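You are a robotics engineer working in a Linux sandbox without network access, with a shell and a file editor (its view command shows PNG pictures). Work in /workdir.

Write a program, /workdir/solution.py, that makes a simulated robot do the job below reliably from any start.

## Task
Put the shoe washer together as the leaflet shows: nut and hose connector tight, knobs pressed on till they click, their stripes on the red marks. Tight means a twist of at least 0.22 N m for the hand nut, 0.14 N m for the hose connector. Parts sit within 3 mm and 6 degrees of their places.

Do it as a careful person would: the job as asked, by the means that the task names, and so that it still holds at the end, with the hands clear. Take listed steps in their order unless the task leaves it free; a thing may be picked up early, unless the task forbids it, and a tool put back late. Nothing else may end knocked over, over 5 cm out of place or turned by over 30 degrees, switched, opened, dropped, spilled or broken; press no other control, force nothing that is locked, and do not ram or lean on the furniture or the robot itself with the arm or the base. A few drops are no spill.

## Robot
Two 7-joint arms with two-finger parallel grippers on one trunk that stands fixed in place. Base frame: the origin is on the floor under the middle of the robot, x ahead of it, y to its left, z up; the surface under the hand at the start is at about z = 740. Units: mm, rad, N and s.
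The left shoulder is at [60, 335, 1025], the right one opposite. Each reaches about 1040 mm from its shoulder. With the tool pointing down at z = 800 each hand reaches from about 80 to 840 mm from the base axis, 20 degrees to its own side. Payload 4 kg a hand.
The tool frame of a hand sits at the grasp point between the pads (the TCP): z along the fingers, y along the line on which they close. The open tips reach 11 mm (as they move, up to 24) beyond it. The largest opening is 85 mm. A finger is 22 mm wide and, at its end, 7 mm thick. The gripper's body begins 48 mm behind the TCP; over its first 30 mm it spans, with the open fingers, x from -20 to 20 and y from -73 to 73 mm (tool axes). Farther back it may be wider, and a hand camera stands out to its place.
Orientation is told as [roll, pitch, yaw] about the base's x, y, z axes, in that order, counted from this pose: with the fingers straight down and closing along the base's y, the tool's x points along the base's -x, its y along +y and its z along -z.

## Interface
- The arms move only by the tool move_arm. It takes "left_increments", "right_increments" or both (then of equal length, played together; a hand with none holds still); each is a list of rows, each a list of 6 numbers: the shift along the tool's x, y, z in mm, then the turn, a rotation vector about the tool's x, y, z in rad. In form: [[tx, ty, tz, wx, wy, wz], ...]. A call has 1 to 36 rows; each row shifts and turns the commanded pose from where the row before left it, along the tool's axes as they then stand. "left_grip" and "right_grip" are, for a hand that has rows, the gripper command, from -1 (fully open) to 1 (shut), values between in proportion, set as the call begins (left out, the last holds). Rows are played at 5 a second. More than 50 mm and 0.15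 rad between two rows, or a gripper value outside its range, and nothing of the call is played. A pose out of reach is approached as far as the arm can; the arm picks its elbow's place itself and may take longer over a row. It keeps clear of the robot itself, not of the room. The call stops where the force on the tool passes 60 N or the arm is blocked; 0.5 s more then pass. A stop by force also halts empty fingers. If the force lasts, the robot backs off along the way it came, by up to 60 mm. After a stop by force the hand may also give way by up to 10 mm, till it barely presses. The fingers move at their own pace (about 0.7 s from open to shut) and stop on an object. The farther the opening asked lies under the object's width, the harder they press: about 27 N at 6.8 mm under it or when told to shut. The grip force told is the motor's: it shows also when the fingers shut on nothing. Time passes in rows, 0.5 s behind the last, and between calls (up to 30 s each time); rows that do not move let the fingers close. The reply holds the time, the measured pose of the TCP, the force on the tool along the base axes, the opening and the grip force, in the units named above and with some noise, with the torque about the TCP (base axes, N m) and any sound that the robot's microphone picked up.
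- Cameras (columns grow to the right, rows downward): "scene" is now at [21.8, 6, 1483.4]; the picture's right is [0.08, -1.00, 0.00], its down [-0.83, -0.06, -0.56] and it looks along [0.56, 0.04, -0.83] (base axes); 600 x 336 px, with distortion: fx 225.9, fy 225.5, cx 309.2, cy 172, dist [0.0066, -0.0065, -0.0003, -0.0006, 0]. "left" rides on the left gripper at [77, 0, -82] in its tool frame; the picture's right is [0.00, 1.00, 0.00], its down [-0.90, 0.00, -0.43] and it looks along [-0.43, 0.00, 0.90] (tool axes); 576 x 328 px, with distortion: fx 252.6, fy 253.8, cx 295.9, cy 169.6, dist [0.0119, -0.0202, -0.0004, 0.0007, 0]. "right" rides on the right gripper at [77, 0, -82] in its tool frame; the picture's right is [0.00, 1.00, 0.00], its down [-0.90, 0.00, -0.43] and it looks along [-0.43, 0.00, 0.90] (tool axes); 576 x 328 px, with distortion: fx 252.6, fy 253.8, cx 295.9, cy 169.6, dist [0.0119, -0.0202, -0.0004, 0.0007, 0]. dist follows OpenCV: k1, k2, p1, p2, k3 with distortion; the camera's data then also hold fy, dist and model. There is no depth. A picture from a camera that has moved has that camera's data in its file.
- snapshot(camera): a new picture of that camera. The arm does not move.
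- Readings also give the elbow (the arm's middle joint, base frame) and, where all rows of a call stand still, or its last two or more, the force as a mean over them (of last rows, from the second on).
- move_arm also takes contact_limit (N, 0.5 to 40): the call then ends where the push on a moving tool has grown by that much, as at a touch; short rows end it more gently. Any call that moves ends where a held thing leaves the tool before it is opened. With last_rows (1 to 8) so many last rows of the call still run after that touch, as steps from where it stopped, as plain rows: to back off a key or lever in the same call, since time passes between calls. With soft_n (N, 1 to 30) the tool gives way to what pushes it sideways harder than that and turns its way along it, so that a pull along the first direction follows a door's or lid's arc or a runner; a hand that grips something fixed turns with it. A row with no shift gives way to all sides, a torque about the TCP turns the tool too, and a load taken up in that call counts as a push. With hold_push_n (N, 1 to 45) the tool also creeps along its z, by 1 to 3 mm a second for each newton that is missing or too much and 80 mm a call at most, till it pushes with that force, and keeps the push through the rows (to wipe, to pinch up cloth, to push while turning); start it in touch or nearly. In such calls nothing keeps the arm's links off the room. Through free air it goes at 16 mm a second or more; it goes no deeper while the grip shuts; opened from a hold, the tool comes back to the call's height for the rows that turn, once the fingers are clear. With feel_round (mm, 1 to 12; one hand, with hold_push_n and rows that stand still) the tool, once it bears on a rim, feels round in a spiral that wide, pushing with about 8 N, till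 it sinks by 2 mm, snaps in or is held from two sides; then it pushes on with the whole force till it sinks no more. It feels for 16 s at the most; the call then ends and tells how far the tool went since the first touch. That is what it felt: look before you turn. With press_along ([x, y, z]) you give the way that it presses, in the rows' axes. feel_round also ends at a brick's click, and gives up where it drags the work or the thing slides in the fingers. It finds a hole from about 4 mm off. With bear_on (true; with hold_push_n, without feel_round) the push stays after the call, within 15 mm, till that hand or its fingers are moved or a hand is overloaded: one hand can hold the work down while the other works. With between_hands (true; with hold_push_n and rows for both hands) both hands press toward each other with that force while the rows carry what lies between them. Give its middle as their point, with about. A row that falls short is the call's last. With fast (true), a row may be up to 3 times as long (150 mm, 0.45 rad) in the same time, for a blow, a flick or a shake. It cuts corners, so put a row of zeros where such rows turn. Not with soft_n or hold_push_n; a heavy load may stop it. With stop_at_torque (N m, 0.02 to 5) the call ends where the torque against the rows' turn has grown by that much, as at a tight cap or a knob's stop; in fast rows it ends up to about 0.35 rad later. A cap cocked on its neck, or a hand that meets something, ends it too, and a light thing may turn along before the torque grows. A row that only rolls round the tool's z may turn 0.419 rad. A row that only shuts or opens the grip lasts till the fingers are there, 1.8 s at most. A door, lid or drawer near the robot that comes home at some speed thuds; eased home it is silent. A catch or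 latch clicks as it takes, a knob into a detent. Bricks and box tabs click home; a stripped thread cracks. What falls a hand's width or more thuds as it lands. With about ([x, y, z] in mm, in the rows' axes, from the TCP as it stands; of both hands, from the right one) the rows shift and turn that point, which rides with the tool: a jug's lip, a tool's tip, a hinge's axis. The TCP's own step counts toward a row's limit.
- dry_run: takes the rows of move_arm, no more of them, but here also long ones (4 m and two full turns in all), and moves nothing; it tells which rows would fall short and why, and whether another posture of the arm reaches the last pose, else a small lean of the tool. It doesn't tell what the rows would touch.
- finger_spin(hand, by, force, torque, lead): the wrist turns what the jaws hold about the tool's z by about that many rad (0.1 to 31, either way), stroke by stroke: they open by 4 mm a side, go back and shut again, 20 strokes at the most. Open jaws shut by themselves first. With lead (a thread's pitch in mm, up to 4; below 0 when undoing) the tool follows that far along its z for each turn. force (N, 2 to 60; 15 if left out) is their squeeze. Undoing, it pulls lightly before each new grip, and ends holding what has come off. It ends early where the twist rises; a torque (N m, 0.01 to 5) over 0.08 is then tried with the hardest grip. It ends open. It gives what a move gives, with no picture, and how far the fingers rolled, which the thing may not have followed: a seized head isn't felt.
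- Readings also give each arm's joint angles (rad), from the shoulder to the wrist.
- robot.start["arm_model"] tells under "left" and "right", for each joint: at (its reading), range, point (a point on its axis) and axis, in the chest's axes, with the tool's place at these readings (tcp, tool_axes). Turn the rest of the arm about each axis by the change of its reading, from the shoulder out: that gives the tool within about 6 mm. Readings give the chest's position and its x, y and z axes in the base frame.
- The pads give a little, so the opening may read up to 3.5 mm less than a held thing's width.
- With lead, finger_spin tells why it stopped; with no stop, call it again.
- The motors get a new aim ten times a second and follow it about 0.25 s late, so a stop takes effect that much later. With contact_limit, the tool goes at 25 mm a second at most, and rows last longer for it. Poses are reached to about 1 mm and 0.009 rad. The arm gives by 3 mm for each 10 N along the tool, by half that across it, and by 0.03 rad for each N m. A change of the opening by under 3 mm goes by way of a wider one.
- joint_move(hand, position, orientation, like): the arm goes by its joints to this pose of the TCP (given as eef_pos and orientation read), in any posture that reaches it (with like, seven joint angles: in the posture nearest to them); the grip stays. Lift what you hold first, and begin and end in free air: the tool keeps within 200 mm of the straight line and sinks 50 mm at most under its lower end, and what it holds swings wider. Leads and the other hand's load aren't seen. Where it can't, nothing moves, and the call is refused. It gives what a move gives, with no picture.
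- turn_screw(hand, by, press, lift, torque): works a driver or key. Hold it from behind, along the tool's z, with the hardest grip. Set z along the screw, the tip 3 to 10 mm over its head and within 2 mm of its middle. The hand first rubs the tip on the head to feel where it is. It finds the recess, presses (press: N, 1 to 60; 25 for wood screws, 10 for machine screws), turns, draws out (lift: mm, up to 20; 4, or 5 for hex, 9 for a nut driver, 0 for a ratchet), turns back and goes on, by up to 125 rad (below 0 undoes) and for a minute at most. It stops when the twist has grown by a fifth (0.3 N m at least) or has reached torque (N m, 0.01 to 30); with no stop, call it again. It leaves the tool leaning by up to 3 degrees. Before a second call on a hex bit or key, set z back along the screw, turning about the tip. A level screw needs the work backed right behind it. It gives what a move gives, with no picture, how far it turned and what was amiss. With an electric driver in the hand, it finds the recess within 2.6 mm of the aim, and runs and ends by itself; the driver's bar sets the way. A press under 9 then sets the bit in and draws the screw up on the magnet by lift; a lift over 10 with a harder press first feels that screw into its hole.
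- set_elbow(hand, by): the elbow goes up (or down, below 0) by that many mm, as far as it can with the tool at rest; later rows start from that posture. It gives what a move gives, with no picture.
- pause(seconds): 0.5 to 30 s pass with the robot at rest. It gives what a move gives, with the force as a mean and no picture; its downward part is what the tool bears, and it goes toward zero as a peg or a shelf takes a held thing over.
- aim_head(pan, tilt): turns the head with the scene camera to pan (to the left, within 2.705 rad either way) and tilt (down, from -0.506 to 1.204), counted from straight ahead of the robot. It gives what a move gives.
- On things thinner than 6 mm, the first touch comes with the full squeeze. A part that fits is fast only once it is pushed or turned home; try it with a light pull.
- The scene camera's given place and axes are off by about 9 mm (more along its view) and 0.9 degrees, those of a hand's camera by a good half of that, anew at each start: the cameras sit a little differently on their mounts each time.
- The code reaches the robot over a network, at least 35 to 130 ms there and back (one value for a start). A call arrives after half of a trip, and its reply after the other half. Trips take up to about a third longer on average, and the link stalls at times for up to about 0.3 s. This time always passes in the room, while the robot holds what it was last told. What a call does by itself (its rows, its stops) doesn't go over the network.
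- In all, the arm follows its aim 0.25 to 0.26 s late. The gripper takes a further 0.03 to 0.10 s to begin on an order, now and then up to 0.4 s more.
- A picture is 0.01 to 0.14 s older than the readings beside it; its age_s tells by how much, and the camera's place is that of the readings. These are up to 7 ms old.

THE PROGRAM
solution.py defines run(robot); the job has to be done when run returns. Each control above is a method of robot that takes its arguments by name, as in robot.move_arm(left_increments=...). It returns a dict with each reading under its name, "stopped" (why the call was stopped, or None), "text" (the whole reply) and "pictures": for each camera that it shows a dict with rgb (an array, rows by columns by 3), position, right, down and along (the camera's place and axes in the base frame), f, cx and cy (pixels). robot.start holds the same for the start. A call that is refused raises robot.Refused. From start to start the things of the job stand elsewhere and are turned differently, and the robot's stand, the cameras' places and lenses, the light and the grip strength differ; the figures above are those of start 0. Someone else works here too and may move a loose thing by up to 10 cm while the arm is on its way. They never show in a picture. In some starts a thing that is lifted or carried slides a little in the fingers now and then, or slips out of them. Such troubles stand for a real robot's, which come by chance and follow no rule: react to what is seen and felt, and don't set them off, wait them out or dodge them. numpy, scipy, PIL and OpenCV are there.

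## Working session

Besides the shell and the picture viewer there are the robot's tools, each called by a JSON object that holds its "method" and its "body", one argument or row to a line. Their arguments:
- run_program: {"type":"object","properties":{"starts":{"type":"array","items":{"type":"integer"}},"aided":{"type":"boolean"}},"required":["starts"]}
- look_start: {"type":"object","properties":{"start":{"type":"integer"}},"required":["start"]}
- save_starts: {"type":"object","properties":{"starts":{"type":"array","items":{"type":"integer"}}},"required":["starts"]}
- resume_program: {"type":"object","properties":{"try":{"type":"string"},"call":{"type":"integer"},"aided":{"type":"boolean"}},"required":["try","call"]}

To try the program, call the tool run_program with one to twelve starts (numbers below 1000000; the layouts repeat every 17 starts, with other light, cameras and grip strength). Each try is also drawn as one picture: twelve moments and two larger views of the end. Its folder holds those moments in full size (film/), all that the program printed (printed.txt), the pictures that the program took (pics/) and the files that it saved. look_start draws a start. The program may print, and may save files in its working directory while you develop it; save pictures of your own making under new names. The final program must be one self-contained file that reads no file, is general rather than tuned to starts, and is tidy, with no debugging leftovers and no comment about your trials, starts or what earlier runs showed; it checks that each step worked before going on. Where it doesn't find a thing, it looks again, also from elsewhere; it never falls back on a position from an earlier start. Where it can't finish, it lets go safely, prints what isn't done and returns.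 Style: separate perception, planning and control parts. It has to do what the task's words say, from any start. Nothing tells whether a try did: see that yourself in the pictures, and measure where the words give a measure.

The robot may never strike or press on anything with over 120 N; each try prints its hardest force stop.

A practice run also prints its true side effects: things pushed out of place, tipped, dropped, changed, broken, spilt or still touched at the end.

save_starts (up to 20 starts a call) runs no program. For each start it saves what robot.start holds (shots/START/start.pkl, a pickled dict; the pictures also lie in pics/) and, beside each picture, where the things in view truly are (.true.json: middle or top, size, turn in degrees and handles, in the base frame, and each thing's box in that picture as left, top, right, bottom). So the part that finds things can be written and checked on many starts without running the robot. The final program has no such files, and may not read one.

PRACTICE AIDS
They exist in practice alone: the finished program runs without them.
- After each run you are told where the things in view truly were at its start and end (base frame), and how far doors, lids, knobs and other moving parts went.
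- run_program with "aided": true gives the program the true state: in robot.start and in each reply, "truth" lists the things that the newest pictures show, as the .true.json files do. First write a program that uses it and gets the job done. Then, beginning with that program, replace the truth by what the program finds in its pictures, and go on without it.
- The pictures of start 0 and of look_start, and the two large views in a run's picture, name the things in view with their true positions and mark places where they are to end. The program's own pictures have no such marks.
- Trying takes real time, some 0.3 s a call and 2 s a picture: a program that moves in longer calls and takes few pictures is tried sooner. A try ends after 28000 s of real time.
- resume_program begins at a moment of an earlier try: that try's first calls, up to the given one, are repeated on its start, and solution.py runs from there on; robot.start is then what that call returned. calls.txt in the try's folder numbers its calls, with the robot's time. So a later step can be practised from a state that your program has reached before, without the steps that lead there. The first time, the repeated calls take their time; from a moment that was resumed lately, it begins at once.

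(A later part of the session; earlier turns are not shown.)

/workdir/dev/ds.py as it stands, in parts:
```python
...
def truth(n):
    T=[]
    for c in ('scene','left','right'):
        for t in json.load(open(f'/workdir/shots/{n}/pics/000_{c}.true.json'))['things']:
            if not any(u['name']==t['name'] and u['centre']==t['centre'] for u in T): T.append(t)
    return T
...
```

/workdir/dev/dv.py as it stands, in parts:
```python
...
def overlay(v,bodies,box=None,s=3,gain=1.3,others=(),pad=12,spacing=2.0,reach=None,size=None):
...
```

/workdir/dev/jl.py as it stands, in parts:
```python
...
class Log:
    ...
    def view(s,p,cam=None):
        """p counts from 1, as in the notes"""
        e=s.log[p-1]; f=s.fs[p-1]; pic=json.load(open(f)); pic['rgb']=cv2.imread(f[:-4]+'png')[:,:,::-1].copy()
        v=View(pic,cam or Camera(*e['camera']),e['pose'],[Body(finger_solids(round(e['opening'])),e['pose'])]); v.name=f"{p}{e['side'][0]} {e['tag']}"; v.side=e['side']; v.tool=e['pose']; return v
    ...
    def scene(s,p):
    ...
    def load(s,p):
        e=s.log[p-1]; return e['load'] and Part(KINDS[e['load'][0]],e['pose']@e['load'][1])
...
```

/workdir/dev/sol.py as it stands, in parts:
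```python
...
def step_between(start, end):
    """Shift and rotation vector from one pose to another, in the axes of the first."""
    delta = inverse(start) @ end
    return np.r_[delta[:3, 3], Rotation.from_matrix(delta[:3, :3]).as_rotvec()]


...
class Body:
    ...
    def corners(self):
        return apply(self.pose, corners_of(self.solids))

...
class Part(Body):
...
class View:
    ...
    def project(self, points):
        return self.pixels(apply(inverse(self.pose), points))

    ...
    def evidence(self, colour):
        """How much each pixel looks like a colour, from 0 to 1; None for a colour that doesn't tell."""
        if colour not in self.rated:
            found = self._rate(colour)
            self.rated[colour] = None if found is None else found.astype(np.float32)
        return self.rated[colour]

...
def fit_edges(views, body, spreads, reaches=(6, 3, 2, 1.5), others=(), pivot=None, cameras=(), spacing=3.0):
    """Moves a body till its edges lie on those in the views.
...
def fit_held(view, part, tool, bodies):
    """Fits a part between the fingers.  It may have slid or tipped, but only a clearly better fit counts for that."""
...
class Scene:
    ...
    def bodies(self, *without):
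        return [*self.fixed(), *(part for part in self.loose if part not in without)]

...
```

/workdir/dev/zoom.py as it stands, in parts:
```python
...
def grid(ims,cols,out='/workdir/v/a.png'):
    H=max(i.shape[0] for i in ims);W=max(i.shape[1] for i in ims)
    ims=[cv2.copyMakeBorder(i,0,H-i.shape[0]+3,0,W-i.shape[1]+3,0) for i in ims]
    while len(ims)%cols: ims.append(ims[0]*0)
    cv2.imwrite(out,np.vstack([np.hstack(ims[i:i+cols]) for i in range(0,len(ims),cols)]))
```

```bash
cd /workdir; cat dev/dv.py | head -70; cat dev/ds.py | head -40
```

```text
from sol import *
import glob,json,pickle,time
from zoom import grid
def rundir(run): return glob.glob(f'/workdir/runs/{int(run):03d}_*')[0]
def loadv(run,cams=None):
    cams=cams or {c:Camera() for c in ('left','right','scene')}; out={}
    for f in sorted(glob.glob(f'{rundir(run)}/pics/*.json')):
        if 'true' in f: continue
        p=json.load(open(f)); p['rgb']=cv2.imread(f[:-4]+'png')[:,:,::-1].copy()
        n,c=f.split('/')[-1][:-5].split('_'); n=int(n)
        v=View(p,cams[c],shift(*-np.array({'left':(0.1,0.27,-1.6),'right':(1.14,-0.23,-0.5),'scene':(0,0,0)}[c]))@frame(p['position'],np.array([p[k] for k in ('right','down','along')]).T)@inverse(CAMERA_ON_TOOL)); v.name=f'{n}{c[0]}'; v.side=c; out[n if n else c]=v
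    return out,cams
def overlay(v,bodies,box=None,s=3,gain=1.3,others=(),pad=12,spacing=2.0,reach=None,size=None):
    Es=[Edges(v,b,others,spacing) for b in bodies]
    if box is None:
        px=np.vstack([v.project(b.corners()) for b in bodies]); lo=np.clip(px.min(0)-pad,0,v.size-20).astype(int); hi=np.clip(px.max(0)+pad,lo+10,v.size).astype(int); box=(*lo,*hi)
    if box=='all': box=(0,0,*v.size)
    x0,y0,x1,y1=box
    if size: s=size/max(x1-x0,y1-y0)
    M=np.array([[s,0,(0.5-x0)*s-0.5],[0,s,(0.5-y0)*s-0.5]],float)
    im=cv2.warpAffine(v.rgb[:,:,::-1].copy(),M,(int((x1-x0)*s),int((y1-y0)*s)),flags=cv2.INTER_CUBIC)
    im=np.clip(255*(np.maximum(im,0)/255.)**(1/gain),0,255).astype(np.uint8)
    T=lambda p:tuple(np.round(((np.array(p)-[x0,y0]+0.5)*s-0.5)*16).astype(int).tolist())
    for E in Es:
        if not E.count: continue
        for p,t in zip(E.pixels,E.tangent): cv2.line(im,T(p-t*.4),T(p+t*.4),(255,0,255),1,cv2.LINE_AA,4)
        if reach:
            E.measure(reach)
            for p,w in zip(E.found,E.weight):
                if w>.1: cv2.circle(im,T(p),12,(0,255,255),-1,cv2.LINE_AA,4)
    cv2.putText(im,getattr(v,'name',''),(2,12),0,.45,(0,255,255),1)
    return im
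def ps(T): return f'{np.round(T[:3,3],2).tolist()} yaw {np.degrees(heading(T)):.2f} lean {np.degrees(lean(T)):.1f}'
def fitdims(views,make,params,free,pose,spreads,cameras=(),iters=6,others=(),reaches=None,spacing=2.0):
    """offline: fit shape parameters too (edge points follow the solids' corners)"""
    params=dict(params)
    for it in range(iters):
        solids=make(params)
        reach=(reaches or [3,2,2,2,1.5,1.5,1.5,1.5,1.5])[it]
        pose=fit_edges(views,Body(solids,pose),spreads,(reach,),others=others,cameras=cameras).pose
        if reach>2: continue
        gs=[g for g in (Edges(v,Body(solids,pose),others,spacing) for v in views) if g.count]
        for g in gs: g.measure(reach)
        def dense(sol,eye):
            return [s.edge_points(eye,0.1) for s in sol]
        from scipy.spatial import cKDTree
        D=[]
        for g in gs:
            eye=apply(inverse(pose),g.view.eye); base=dense(solids,eye)
            own=np.concatenate([np.full(len(p),i) for i,(p,_) in enumerate(base)]); P=np.vstack([p for p,_ in base])
            d0,i0=cKDTree(P).query(g.local); dl=[]
            for k in free:
                q=dict(params); q[k]+=0.3; alt=dense(make(q),eye); d=np.zeros_like(g.local)
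                for i in np.unique(own[i0]):
                    m=own[i0]==i
                    if len(alt[i][0])==len(base[i][0]) and np.allclose(alt[i][0],base[i][0]): continue
                    _,j=cKDTree(alt[i][0]).query(g.local[m]); dd=alt[i][0][j]-P[i0[m]]; t=alt[i][1][j]; d[m]=(dd-t*dot(dd,t)[:,None])/0.3
                dl.append(d)
            D.append(np.array(dl))
        pv=frame(pose[:3,3]); nc=6+6*len(cameras)
        def mis(step):
            out=[]; mounts={id(c):nudge(step[6*n:]) for n,c in enumerate(cameras,1)}
            for g,d in zip(gs,D):
                T=inverse(g.view.pose@mounts.get(id(g.view.camera),np.eye(4)))@pv@nudge(step)@inverse(pv)@pose
                out.append(dot(g.view.pixels(apply(T,g.local+np.tensordot(step[nc:],d,1)))-g.found,g.normal))
            return np.concatenate(out)
        sp=np.r_[spreads,np.tile([6,6,6,.015,.015,.015],len(cameras)),np.full(len(free),1.)]
        w=np.concatenate([g.weight for g in gs])
        st,sd=solve(mis,w,sp,np.zeros(len(sp)),0.4)
        pose=pv@nudge(st)@inverse(pv)@pose
from dv import *
import re
def sdir(n): return glob.glob(f'/workdir/runs/01[01]_start{n}')[0]
def survey(n):
    cams={c:Camera() for c in ('left','right','scene')}; log=pickle.load(open(sdir(n)+'/log.pkl','rb')); out=[]
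    fs=[f for f in sorted(glob.glob(sdir(n)+'/pics/*.json')) if '/000_' not in f and 'true' not in f]
    for f,(tag,side,pose,opening,told) in zip(fs,log):
        p=json.load(open(f)); p['rgb']=cv2.imread(f[:-4]+'png')[:,:,::-1].copy()
        v=View(p,cams[side],pose,[Body(finger_solids(round(opening)),pose)]); v.name=f'{len(out)}{side[0]}'; v.side=side; v.tag=tag; v.tool=pose; out.append(v)
    return out,cams
def truth(n):
    T=[]
    for c in ('scene','left','right'):
        for t in json.load(open(f'/workdir/shots/{n}/pics/000_{c}.true.json'))['things']:
            if not any(u['name']==t['name'] and u['centre']==t['centre'] for u in T): T.append(t)
    return T
def washer_truth(n):
    T=[t for t in truth(n) if t['name']=='shoe washer'][0]; a=deg(T['yaw']+90)
    return frame((T['centre'][0]-31.5*np.cos(a),T['centre'][1]-31.5*np.sin(a),740))@turn(z=a)
def show(vs,s=1,cols=3,gain=1.2): grid([overlay(v,[],'all',s,gain) for v in vs],cols)
np.set_printoptions(precision=2,suppress=True,linewidth=200)
def calibrated(n):
    vs,cams=survey(n); W,c=pickle.load(open('/workdir/dev/cal.pkl','rb'))[n]
    for s in SIDES: cams[s].cast,cams[s].mount,cams[s].level=c[s].cast,c[s].mount,c[s].level
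    return vs,cams,W
def mosaic(vs,W,z=740,res=1.5,rx=(-330,560),ry=(-750,800),others=()):
    c=W[:3,3]; X,Y=np.meshgrid(np.arange(rx[1],rx[0],-res),np.arange(ry[1],ry[0],-res),indexing='ij'); P=np.stack([X+c[0],Y+c[1],X*0+z],-1)
    best=np.full(X.shape,1e9); im=np.zeros(X.shape+(3,),np.float32)
    for v in vs:
        px=v.project(P); d=norm((P-v.eye)[...,:2]); ok=v.holds(px)&~((px[...,1]>215)&(abs(px[...,0]-296)>85))&(d<best)
        im[ok]=sample(v.rgb,px)[ok]; best[ok]=d[ok]
    im=np.clip(255*(np.maximum(im[...,::-1],0)/255)**(1/1.3),0,255).astype(np.uint8).copy()
    T=lambda p:(int(round((ry[1]-(p[1]-c[1]))/res)),int(round((rx[1]-(p[0]-c[0]))/res)))
    for x in range(-300,rx[1],100):
        for y in range(-700,ry[1],100): cv2.circle(im,T(c+(x,y,0)),1,(255,0,255),-1)
        cv2.putText(im,str(x),T(c+(x,ry[1],0)),0,.4,(0,255,255))
    for y in range(-700,ry[1],100): cv2.putText(im,str(y),T(c+(rx[0]+5,y+15,0)),0,.4,(0,255,255))
    return im,T
def starts(n,cams):
    st=pickle.load(open(f'/workdir/shots/{n}/start.pkl','rb'))
```

```bash
cd /workdir/dev; export OMP_NUM_THREADS=1 OPENBLAS_NUM_THREADS=1; sed -n 70,200p dv.py | head -40; sed -n 40,80p ds.py; cat > q1.py <<'E'
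from jl import *
L=Log(14,16)
ims=[]
for p,col in ((30,'white'),(100,'green'),(123,'pink')):
    v=L.view(p); ims.append(overlay(v,[],'all',1,1.0))
for p,col in ((30,'white'),(100,'green'),(123,'pink')):
    v=L.view(p); e=(v.evidence(col)*255).astype(np.uint8); ims.append(np.dstack([e]*3)); print(v.camera.cast,v.camera.level)
grid(ims,3)
E
python3 q1.py
```

```text
        pose=pv@nudge(st)@inverse(pv)@pose
        for n,c in enumerate(cameras,1): c.mount=c.mount@nudge(st[6*n:])
        for k,d in zip(free,st[nc:]): params[k]+=d
    print({k:(round(float(params[k]),2),round(float(e),2)) for k,e in zip(free,sd[nc:])},ps(pose),'share',np.mean((abs(mis(st))<.7)&(w>.15)).round(2))
    return params,pose
    st=pickle.load(open(f'/workdir/shots/{n}/start.pkl','rb'))
    class R: start=st
    out=[]
    for s in SIDES:
        h=Hand(R,s); out.append(View(st['pictures'][s],cams[s],h.pose,[Body(finger_solids(85),h.pose)]))
    return out
def evid(v,colours,s=1):
    pal={'white':(255,255,255),'grey':(128,128,128),'black':(255,0,255),'blue':(255,80,0),'green':(0,255,0),'table':(0,70,0),'pale':(255,255,0),'red':(0,0,255),'pink':(160,120,255),'wood':(0,80,160),'orange':(0,140,255),'yellow':(0,255,255),'brass':(0,200,200)}
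    im=np.zeros(v.rgb.shape,np.float32)
    for c in colours: e=v.evidence(c)[...,None]; im=im*(1-e)+e*np.array(pal[c])
    return cv2.resize(im.astype(np.uint8),None,fx=s,fy=s)
NAMES={'spindle spacer':'spacer'}
def truths(n):
    txt=open(sdir(n)+'/printed.txt').read(); T=truth(n); return T
ORDER=((BRUSH,6),(FILTER,2),(RINGS['black'],1),(RINGS['orange'],1),(RINGS['yellow'],1),(DISC,1),(NUT,1),(CUP,1),(CONNECTOR,1),(KNOB,2),(SPACER,2))
KINDS={k.name:k for k,_ in ORDER}
def world(n):
    vs,cams,W=calibrated(n); table,F=pickle.load(open('/workdir/dev/fur.pkl','rb'))[n][2:]
    parts=[Part(KINDS[k],p) for k,p in pickle.load(open('/workdir/dev/parts.pkl','rb')).get(n,[])]
    return vs,W,table,F,parts
def crops(vs,c,bodies,r=110,size=300,maxn=8):
    c=np.array(c,float); out=[]
    for v in sorted(vs,key=lambda v:norm(v.eye-c)):
        p=v.project(c)
        if v.holds(p,-10) and len(out)<maxn:
            h=int(r*253/norm(v.eye-c)); x,y=p.astype(int); out.append(overlay(v,bodies,(x-h,y-h,x+h,y+h),size=size,gain=1.4))
    return out
[-0.03 -0.  ] 4.65971143763668
[-0.03 -0.  ] 4.65971143763668
[-0.03 -0.01] 4.5179522966816705
```

View /workdir/v/a.png

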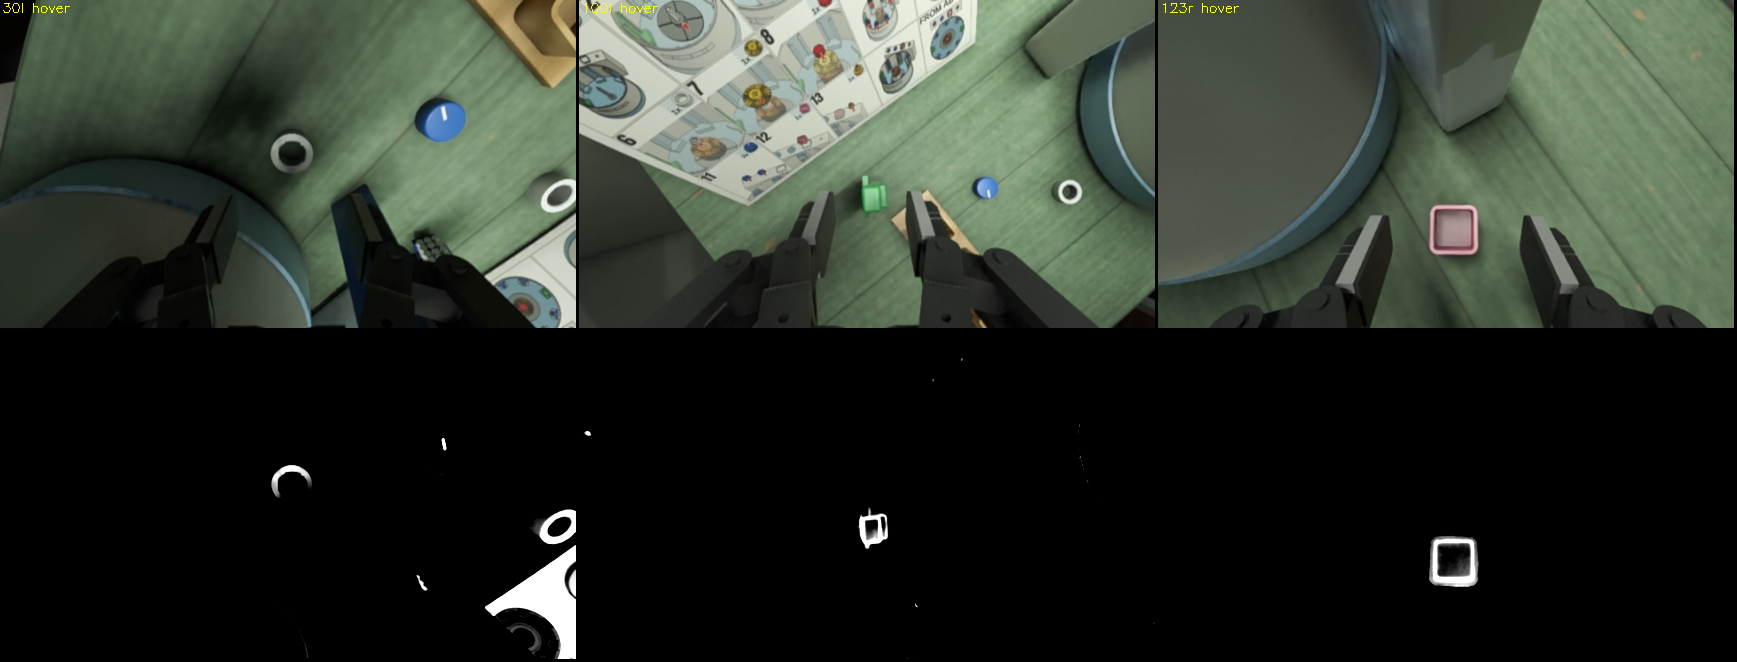

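```bash
cd /workdir; F() { grep -v -E "washer  share|found |dry run|HEARD" runs/014_start$1/printed.txt | sed -E 's/ r[0-9]+ c[0-9]+//; s/doubt=\[[^]]*\]//'; }; F 6 | awk '/plan wall brush/{f=1} /plan lint/{f=0} f' | cut -c1-165 | grep -v -E "^t[0-9]+ p[0-9]+ (grip|confirm)" | head -70
```

```text
t652 p51 plan wall brush @[616.6, 381.3, 916.8] yaw 47.0 lean 180 side=left cost=0.30 slant=0.00 opening=45.00 seat=[-129.05 0.00 84.00] way=rail
t677 p53 held wall brush  share=0.94 slip=[0.01 0.12 2.68 0.15 -0.17 0.06]  slant=0.21 drop=0.00 w=23.20
t684 p53 lower  to=133.60 at=133.51 touched=False F=[0.09 -0.08 -0.78] M=[0.00 0.01 0.00] off=[-0.99 -8.84 133.51 -0.18 -0.06 -12.19]
t687 p53 laid  F=[1.83 0.07 0.38] M=[-0.01 -0.27 0.04]
t688 p53 lower  to=123.60 at=123.17 touched=False F=[0.93 -0.16 -1.09] M=[0.03 -0.19 0.04] off=[-1.37 0.94 123.17 0.06 -0.02 0.07]
t690 p53 lower  to=98.60 at=98.17 touched=False F=[0.13 -0.02 -0.50] M=[-0.01 0.00 -0.01] off=[-1.00 0.32 98.17 0.12 -0.08 0.01]
t696 p53 lower  to=-3 at=-1.31 touched=False F=[2.48 0.43 2.24] M=[-0.04 0.04 0.03] off=[0.16 -0.42 -1.31 -0.06 0.03 0.13]
t700 p54 seated wall brush  share=0.94 overlap=0.76 views=0.63 error=[0.26 -0.62 0.99 -0.17]
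t716 p54 plan wall brush @[374.6, -334.8, 916.8] yaw -24.2 lean 180 side=right cost=0.40 slant=0.00 opening=45.00 seat=[91.25 -91.25 84.00] way=rail
t730 p56 held wall brush  share=0.88 slip=[-0.01 0.15 0.82 -0.11 -0.45 0.55]  slant=0.11 drop=0.00 w=23.20
t737 p56 lower  to=133.60 at=133.97 touched=False F=[-0.23 0.00 -0.71] M=[0.03 0.00 0.02] off=[0.13 -8.55 133.97 -0.18 -0.20 -11.94]
t740 p56 laid  F=[-1.31 0.91 -0.38] M=[0.25 0.24 -0.05]
t741 p56 lower  to=123.60 at=123.97 touched=False F=[-0.74 0.62 -0.53] M=[0.11 0.12 -0.05] off=[-0.75 0.77 123.97 -0.16 0.07 -0.03]
t743 p56 lower  to=98.60 at=98.62 touched=False F=[-0.20 0.14 -0.98] M=[-0.02 0.01 0.02] off=[0.12 0.92 98.62 0.18 0.13 -0.03]
t749 p56 lower  to=-3 at=0.14 touched=False F=[-0.79 -0.81 5.73] M=[-0.09 0.03 -0.03] off=[-0.15 -0.28 0.14 0.07 -0.10 -0.03]
t753 p57 seated wall brush  share=0.83 overlap=0.82 views=0.60 error=[0.26 -0.64 1.24 0.19]
t763 p57 plan wall brush @[310.5, 521.8, 916.8] yaw -53.2 lean 180 side=left cost=0.40 slant=0.00 opening=45.00 seat=[91.25 91.25 84.00] way=rail
t781 p59 held wall brush  share=0.84 slip=[-0.01 0.04 -0.05 0.20 -0.86 -0.13]  slant=0.40 drop=0.00 w=22.80
t785 p59 lower  to=133.60 at=133.79 touched=False F=[0.28 -0.05 -0.68] M=[-0.01 -0.01 0.02] off=[-0.99 -9.27 133.79 -0.46 -0.04 -11.90]
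t788 p59 laid  F=[0.51 -1.22 -0.27] M=[-0.10 -0.12 0.02]
t789 p59 lower  to=123.60 at=123.10 touched=False F=[0.50 -0.72 -0.31] M=[-0.04 -0.10 -0.01] off=[-0.46 2.17 123.10 0.06 -0.03 0.29]
t792 p59 lower  to=98.60 at=98.36 touched=False F=[0.98 1.12 -0.96] M=[0.21 -0.18 -0.03] off=[-0.13 1.43 98.36 0.35 0.20 0.12]
t797 p59 lower  to=-3 at=1.12 touched=True F=[0.70 0.60 0.60] M=[0.04 -0.11 -0.06] off=[-0.41 0.26 1.12 -0.05 0.08 0.12]
t801 p60 seated wall brush  share=0.73 overlap=0.82 views=0.91 error=[0.56 0.59 0.94 -0.05]
t812 p60 plan wall brush @[575.2, 200.9, 917.0] yaw 104.0 lean 179 side=left cost=0.44 slant=0.51 opening=38.00 seat=[-91.25 91.25 84.00] way=rail
t827 p62 held wall brush  share=0.78 slip=[0.01 -0.21 0.81 0.12 -0.43 0.54]  slant=0.31 drop=0.00 w=16.20
t834 p62 lower  to=133.60 at=132.85 touched=False F=[0.10 0.03 -0.81] M=[0.00 0.01 0.01] off=[-1.31 -7.12 132.85 0.13 0.16 -12.08]
t837 p62 laid  F=[0.51 -0.91 -0.75] M=[-0.14 -0.14 -0.01]
t838 p62 lower  to=123.60 at=123.26 touched=False F=[0.94 -0.86 -0.82] M=[-0.13 -0.13 -0.02] off=[-1.83 1.64 123.26 0.06 0.12 -0.11]
t840 p62 lower  to=98.60 at=98.54 touched=False F=[-0.66 -0.16 -0.40] M=[0.00 0.16 -0.03] off=[-0.99 0.84 98.54 0.23 0.23 -0.11]
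t845 p62 lower  to=-3 at=-0.23 touched=True F=[0.30 -0.30 0.80] M=[-0.04 0.05 -0.01] off=[-0.55 0.41 -0.23 0.00 0.00 -0.11]
t849 p63 seated wall brush  share=0.81 overlap=0.83 views=0.85 error=[0.19 0.51 -0.44 0.97]
t863 p63 plan wall brush @[677.5, -290.6, 916.8] yaw -75.1 lean 180 side=right cost=0.49 slant=0.00 opening=45.00 seat=[-91.25 -91.25 84.00] way=rail
t882 p65 held wall brush  share=0.92 slip=[-0.01 -0.05 2.93 -0.02 0.05 2.20]  slant=0.31 drop=0.00 w=23.10
t886 p65 lower  to=133.60 at=133.23 touched=False F=[0.34 -0.18 -0.85] M=[0.01 0.02 -0.03] off=[-1.24 -6.66 133.23 0.08 0.25 -12.04]
t888 p65 laid  F=[0.07 0.21 -0.39] M=[0.04 -0.03 0.04]
t889 p65 lower  to=123.60 at=125.58 touched=True F=[0.16 0.36 4.74] M=[0.01 -0.03 -0.09] off=[-0.53 0.97 125.58 -0.27 -0.38 -0.52]
t895 p65 lower  to=133.60 at=133.63 touched=False F=[-0.22 -0.10 -1.02] M=[-0.03 -0.01 -0.03] off=[-2.10 -8.79 133.63 0.04 0.15 12.13]
t897 p65 laid  F=[0.77 -0.49 -0.50] M=[-0.04 -0.13 -0.01]
t899 p65 lower  to=123.60 at=125.18 touched=False F=[1.27 -0.32 2.51] M=[0.01 -0.23 -0.13] off=[0.54 0.80 125.18 -0.28 -0.04 -0.29]
t901 p65 lower  to=98.60 at=99.79 touched=False F=[-1.61 -1.11 2.77] M=[-0.08 0.22 -0.23] off=[0.21 0.70 99.79 0.36 -0.48 -0.41]
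t906 p65 lower  to=-3 at=-1.66 touched=True F=[-5.33 -4.96 5.52] M=[0.01 -0.02 -0.06] off=[0.45 0.99 -1.66 -0.04 -0.38 -0.41]
t910 p66 seated wall brush  share=0.83 overlap=0.84 views=0.92 error=[-0.31 0.73 0.95 0.42]
t918 p66 plan wall brush @[395.0, -475.1, 918.8] yaw -114.4 lean 166 side=right cost=0.91 slant=14.36 opening=45.00 seat=[129.05 0.00 84.00] way=rail
t938 p68 held wall brush  share=0.83 slip=[-0.03 0.18 0.13 0.72 -0.15 -2.42]  slant=13.98 drop=0.00 w=22.70
t944 p68 lower  to=133.60 at=133.84 touched=False F=[-0.08 -0.25 -0.61] M=[0.00 0.02 -0.03] off=[-0.67 -7.01 133.84 0.19 -0.09 -12.13]
t947 p68 laid  F=[-1.71 0.03 0.36] M=[0.01 0.29 0.04]
t948 p68 lower  to=123.60 at=127.63 touched=True F=[-1.75 -0.38 4.82] M=[-0.02 0.04 0.25] off=[-0.82 3.17 127.63 0.54 -0.19 0.27]
t956 p68 lower  to=133.60 at=133.48 touched=False F=[0.09 -0.10 -0.55] M=[0.00 -0.01 -0.01] off=[1.52 -9.44 133.48 -0.34 -0.41 11.85]
t959 p68 laid  F=[-1.88 -0.03 0.38] M=[-0.03 0.33 -0.04]
t960 p68 lower  to=123.60 at=132.16 touched=True F=[-0.60 -0.30 0.30] M=[-0.02 0.11 0.00] off=[3.48 2.00 132.16 -0.15 -0.38 0.21]
t964 p68 lower  to=132.10 at=131.65 touched=False F=[0.04 -0.10 -0.48] M=[0.00 0.00 -0.03] off=[0.48 -9.02 131.65 -0.10 -0.10 -11.92]
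t966 p68 laid  F=[-1.26 0.00 -0.63] M=[0.02 0.24 -0.02]
t968 p68 lower  to=123.60 at=121.87 touched=False F=[-1.55 0.33 -0.25] M=[0.06 0.18 0.02] off=[-3.82 1.78 121.87 -0.35 0.35 -0.18]
t970 p68 lower  to=98.60 at=97.45 touched=False F=[-0.19 0.13 -0.61] M=[0.03 0.02 -0.01] off=[-0.58 -0.62 97.45 -0.06 0.33 -0.18]
t974 p68 lower  to=-3 at=9.92 touched=True F=[-0.40 0.10 -0.40] M=[0.02 0.05 0.05] off=[-3.23 -7.22 9.92 -0.86 0.42 0.23]
t976 p68 lower  to=-3 at=3.10 touched=True F=[-0.90 -0.80 -0.80] M=[-0.01 -0.01 0.00] off=[-3.31 -7.60 3.10 -0.76 0.14 0.56]
t977 p68 lower  to=-3 at=-1.28 touched=True F=[-0.30 0.80 -0.30] M=[-0.04 0.00 0.00] off=[-2.63 -8.14 -1.28 -0.87 0.31 0.72]
t981 p69 seated wall brush  share=0.48 overlap=0.35 views=0.66 error=[-0.54 0.38 -0.37 -1.92]
```

```bash
cd /workdir/dev; export OMP_NUM_THREADS=1 OPENBLAS_NUM_THREADS=1; cat > q2.py <<'E'
from ds import *
for n in (6,13,0,16,9,15):
    print(n,[(np.round(t['centre']).astype(int).tolist()[:2],round(t['centre'][2],1)) for t in truth(n) if 'brush' in t['name'] and 'ring' not in t['name'] or 'filter' in t['name']])
print(truth(6)[5])
print(set(t['name'] for n in range(17) for t in truth(n)))
E
python3 q2.py; cd ..;  F() { grep -v -E "washer  share|found |dry run|HEARD" runs/014_start$1/printed.txt | sed -E 's/ r[0-9]+ c[0-9]+//; s/doubt=\[[^]]*\]//'; }; for s in 6 9 13 15 16; do echo $s; F $s | grep -E "(confirm|held) (wall|lint)" | awk '/confirm/{c=$5" "$6" "$7" "$11} /held/{if(c)print c, $3,$4,$5,$6,$7,$8,$9,$10,$11,$12,$14; c=""}'; done
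```

```text
6 [([316, 516], 825.0), ([611, 375], 825.0), ([386, 525], 825.0), ([583, 202], 825.0), ([367, -332], 825.0), ([680, -299], 825.0), ([740, -131], 825.0), ([396, -471], 825.0)]
13 [([466, 182], 825.0), ([330, 499], 825.0), ([473, 494], 825.0), ([651, 312], 825.0), ([265, -380], 825.0), ([747, -244], 825.0), ([578, -497], 835.0), ([421, -517], 825.0)]
0 [([415, 527], 825.0), ([325, 496], 825.0), ([649, 195], 825.0), ([581, 200], 825.0), ([290, -410], 835.0), ([366, -465], 825.0), ([719, -444], 825.0), ([552, -230], 825.0)]
16 [([650, 537], 825.0), ([636, 261], 825.0), ([731, 489], 825.0), ([722, 269], 825.0), ([368, -423], 825.0), ([391, -291], 825.0), ([731, -150], 825.0), ([445, -428], 825.0)]
9 [([409, 509], 825.0), ([613, 196], 825.0), ([515, 426], 835.0), ([555, 537], 825.0), ([269, -386], 825.0), ([633, -387], 825.0), ([560, -196], 825.0), ([561, -469], 825.0)]
15 [([566, 701], 825.0), ([455, 655], 825.0), ([731, 627], 825.0), ([634, 414], 825.0), ([413, -325], 825.0), ([606, -194], 825.0), ([814, -172], 825.0), ([687, -198], 825.0)]
{'name': 'wall brush', 'centre': [367.0, -332.0, 825.0], 'size': [40.0, 32.0, 171.0], 'yaw': -113.0, 'tilt': 0, 'foot_top_z': [740.0, 911.0], 'box': [428, 169, 468, 207]}
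{'shoe washer', 'orange brush ring', 'wash disc', 'spindle spacer', 'black brush ring', 'wall brush', 'hand nut', 'yellow brush ring', 'soap cup', 'lint filter'}
6
brush @[610.8, 374.2, lean held wall brush share=0.94 slip=[0.01 0.12 2.68 0.15 -0.17 0.06] drop=0.00
brush @[366.6, -332.0, lean held wall brush share=0.88 slip=[-0.01 0.15 0.82 -0.11 -0.45 0.55] drop=0.00
brush @[314.9, 515.2, lean held wall brush share=0.84 slip=[-0.01 0.04 -0.05 0.20 -0.86 -0.13] drop=0.00
brush @[584.5, 202.1, lean held wall brush share=0.78 slip=[0.01 -0.21 0.81 0.12 -0.43 0.54] drop=0.00
brush @[679.1, -297.6, lean held wall brush share=0.92 slip=[-0.01 -0.05 2.93 -0.02 0.05 2.20] drop=0.00
brush @[396.5, -471.5, lean held wall brush share=0.83 slip=[-0.03 0.18 0.13 0.72 -0.15 -2.42] drop=0.00
filter @[385.9, 524.2, lean held lint filter share=0.90 slip=[-0.02 -0.01 -0.27 -0.11 -0.13 -0.16] drop=0.00
filter @[739.9, -130.9, lean held lint filter share=0.69 slip=[0.02 -0.17 -0.10 0.49 -0.18 -0.43] drop=0.00
9
brush @[561.3, -468.7, lean held wall brush share=0.91 slip=[0.01 -0.06 3.33 -0.19 -0.49 -1.42] drop=0.00
brush @[613.1, 195.0, lean held wall brush share=0.88 slip=[-0.01 -0.15 0.17 -0.14 -0.03 -0.22] drop=0.00
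brush @[517.3, 267.9, lean held wall brush share=0.96 slip=[0.02 -0.10 2.97 -0.10 -0.43 0.49] drop=0.00
brush @[409.0, 509.7, lean held wall brush share=0.93 slip=[-1.10 -0.12 2.42 0.03 0.14 0.99] drop=0.00
brush @[556.0, 538.0, lean held wall brush share=0.85 slip=[-0.44 -0.43 1.66 0.01 -2.35 -1.11] drop=0.00
brush @[632.6, -386.9, lean held wall brush share=0.77 slip=[-0.14 0.50 0.60 0.26 0.14 -1.14] drop=0.00
brush @[268.6, -385.2, lean held wall brush share=0.96 slip=[0.35 -0.01 0.72 -0.15 -0.97 -0.78] drop=0.00
filter @[516.6, 425.4, lean held lint filter share=0.93 slip=[-0.01 -0.10 0.72 0.31 -0.33 -0.08] drop=0.00
filter @[561.5, -194.9, lean held lint filter share=0.75 slip=[0.01 -0.07 0.89 0.21 -0.07 -0.66] drop=0.00
13
brush @[649.6, 311.6, lean held wall brush share=0.84 slip=[-0.00 0.08 2.11 0.14 0.90 -1.78] drop=0.00
brush @[465.6, 182.5, lean held wall brush share=0.82 slip=[0.00 -0.34 0.13 0.05 -0.13 0.75] drop=0.00
brush @[264.6, -381.2, lean held wall brush share=0.87 slip=[0.14 -0.05 0.58 0.28 -0.81 0.15] drop=0.00
brush @[746.6, -244.5, lean held wall brush share=0.90 slip=[-3.43 0.12 4.64 0.48 1.03 -0.89] drop=0.00
brush @[330.2, 498.6, lean held wall brush share=0.80 slip=[-0.14 -0.26 0.59 -0.07 -0.14 0.89] drop=0.00
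brush @[420.5, -516.9, lean held wall brush share=1.00 slip=[-0.11 0.10 0.22 0.19 -0.08 -0.48] drop=0.00
filter @[577.4, -497.6, lean held lint filter share=0.83 slip=[-2.37 -0.01 2.92 0.12 -0.05 -1.67] drop=0.00
filter @[471.4, 493.0, lean held lint filter share=0.91 slip=[0.01 -0.05 0.12 0.04 0.07 -0.36] drop=0.00
15
brush @[565.7, 701.9, lean held wall brush share=0.87 slip=[0.00 0.03 0.69 -0.23 -0.49 -2.47] drop=0.00
brush @[606.2, -194.0, lean held wall brush share=0.93 slip=[-0.00 -0.01 0.50 -0.03 -0.40 0.38] drop=0.00
brush @[454.4, 654.9, lean held wall brush share=0.85 slip=[0.01 0.04 0.59 0.00 0.03 0.36] drop=0.00
brush @[413.7, -326.2, lean held wall brush share=0.88 slip=[-0.01 0.07 0.24 -0.01 -1.42 0.46] drop=0.00
brush @[415.1, -96.1, lean held wall brush share=0.94 slip=[-0.07 0.06 0.20 0.25 -0.45 -1.44] drop=0.00
brush @[634.1, 413.7, lean held wall brush share=0.98 slip=[-0.04 0.09 0.06 0.06 -0.14 -0.51] drop=0.00
brush @[687.1, -196.5, lean held wall brush share=0.88 slip=[-0.05 0.05 0.14 0.22 -0.17 -0.50] drop=0.00
filter @[731.2, 627.3, lean held lint filter share=0.98 slip=[-0.25 0.08 0.47 -0.69 -0.65 1.25] drop=0.00
filter @[815.3, -172.6, lean held lint filter share=0.89 slip=[-0.75 -0.06 1.67 0.42 -0.43 -0.30] drop=0.00
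16
brush @[367.9, -421.7, lean held wall brush share=0.95 slip=[0.01 -0.17 3.06 -0.07 0.08 -0.06] drop=0.00
brush @[634.6, 260.3, lean held wall brush share=0.80 slip=[-0.00 -0.34 0.19 0.29 -0.03 1.62] drop=0.00
brush @[391.0, -289.8, lean held wall brush share=0.90 slip=[0.01 -0.17 0.99 -0.06 -0.04 0.46] drop=0.00
brush @[649.1, 537.2, lean held wall brush share=0.91 slip=[-1.17 0.01 3.42 -0.35 -1.98 0.58] drop=0.00
brush @[722.6, 268.8, lean held wall brush share=0.81 slip=[-1.29 0.00 2.51 -0.16 -3.55 0.28] drop=0.00
brush @[621.4, 620.0, lean held wall brush share=0.85 slip=[-0.09 -0.00 0.22 0.03 0.36 -0.07] drop=0.00
brush @[712.6, 280.8, lean held wall brush share=0.80 slip=[-1.79 0.03 0.24 -0.33 0.38 0.62] drop=0.00
brush @[445.9, -427.9, lean held wall brush share=0.79 slip=[0.14 0.40 -0.64 0.47 -0.08 -2.08] drop=0.00
filter @[731.3, -149.5, lean held lint filter share=0.83 slip=[-0.11 0.00 0.49 0.24 -0.47 0.33] drop=0.00
filter @[731.9, 489.1, lean held lint filter share=0.86 slip=[-0.11 0.00 0.25 0.09 0.48 -0.22] drop=0.00
```

```bash
cd /workdir/dev; export OMP_NUM_THREADS=1 OPENBLAS_NUM_THREADS=1; cat > q3.py <<'E'
from jl import *
ims=[]
for st,p in ((6,53),(6,65),(6,56),(6,59)):
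    L=Log(14,st); v=L.view(p); held=L.load(p); sc=L.scene(p)
    fit=fit_held(v,held,v.tool,sc.bodies())
    px=v.project(held.corners()); c=(px.min(0)+px.max(0))/2; box=(int(c[0]-62),int(c[1]-80),int(c[0]+62),int(c[1]+80))
    ims+=[overlay(v,[held],box,3.4,1.6),overlay(v,[Part(held.kind,fit.pose)],box,3.4,1.6)]
    print(st,p,fit.share,step_between(held.pose,fit.pose), fit_edges([v],held,np.full(6,1e-4),(1.5,)).share)
grid(ims,4)
E
python3 q3.py
```

```text
6 53 0.9421052631578948 [-0.35 -0.52 -2.66 -0.    0.   -0.  ] 0.7849462365591398
6 65 0.9246575342465754 [-0.34 -0.15 -2.92 -0.    0.   -0.04] 0.8082191780821918
6 56 0.8789473684210526 [ 0.4  -1.4  -0.76 -0.01 -0.   -0.01] 0.631578947368421
6 59 0.8424657534246576 [ 0.6   2.67 -0.07  0.02 -0.    0.  ] 0.6174496644295302
```

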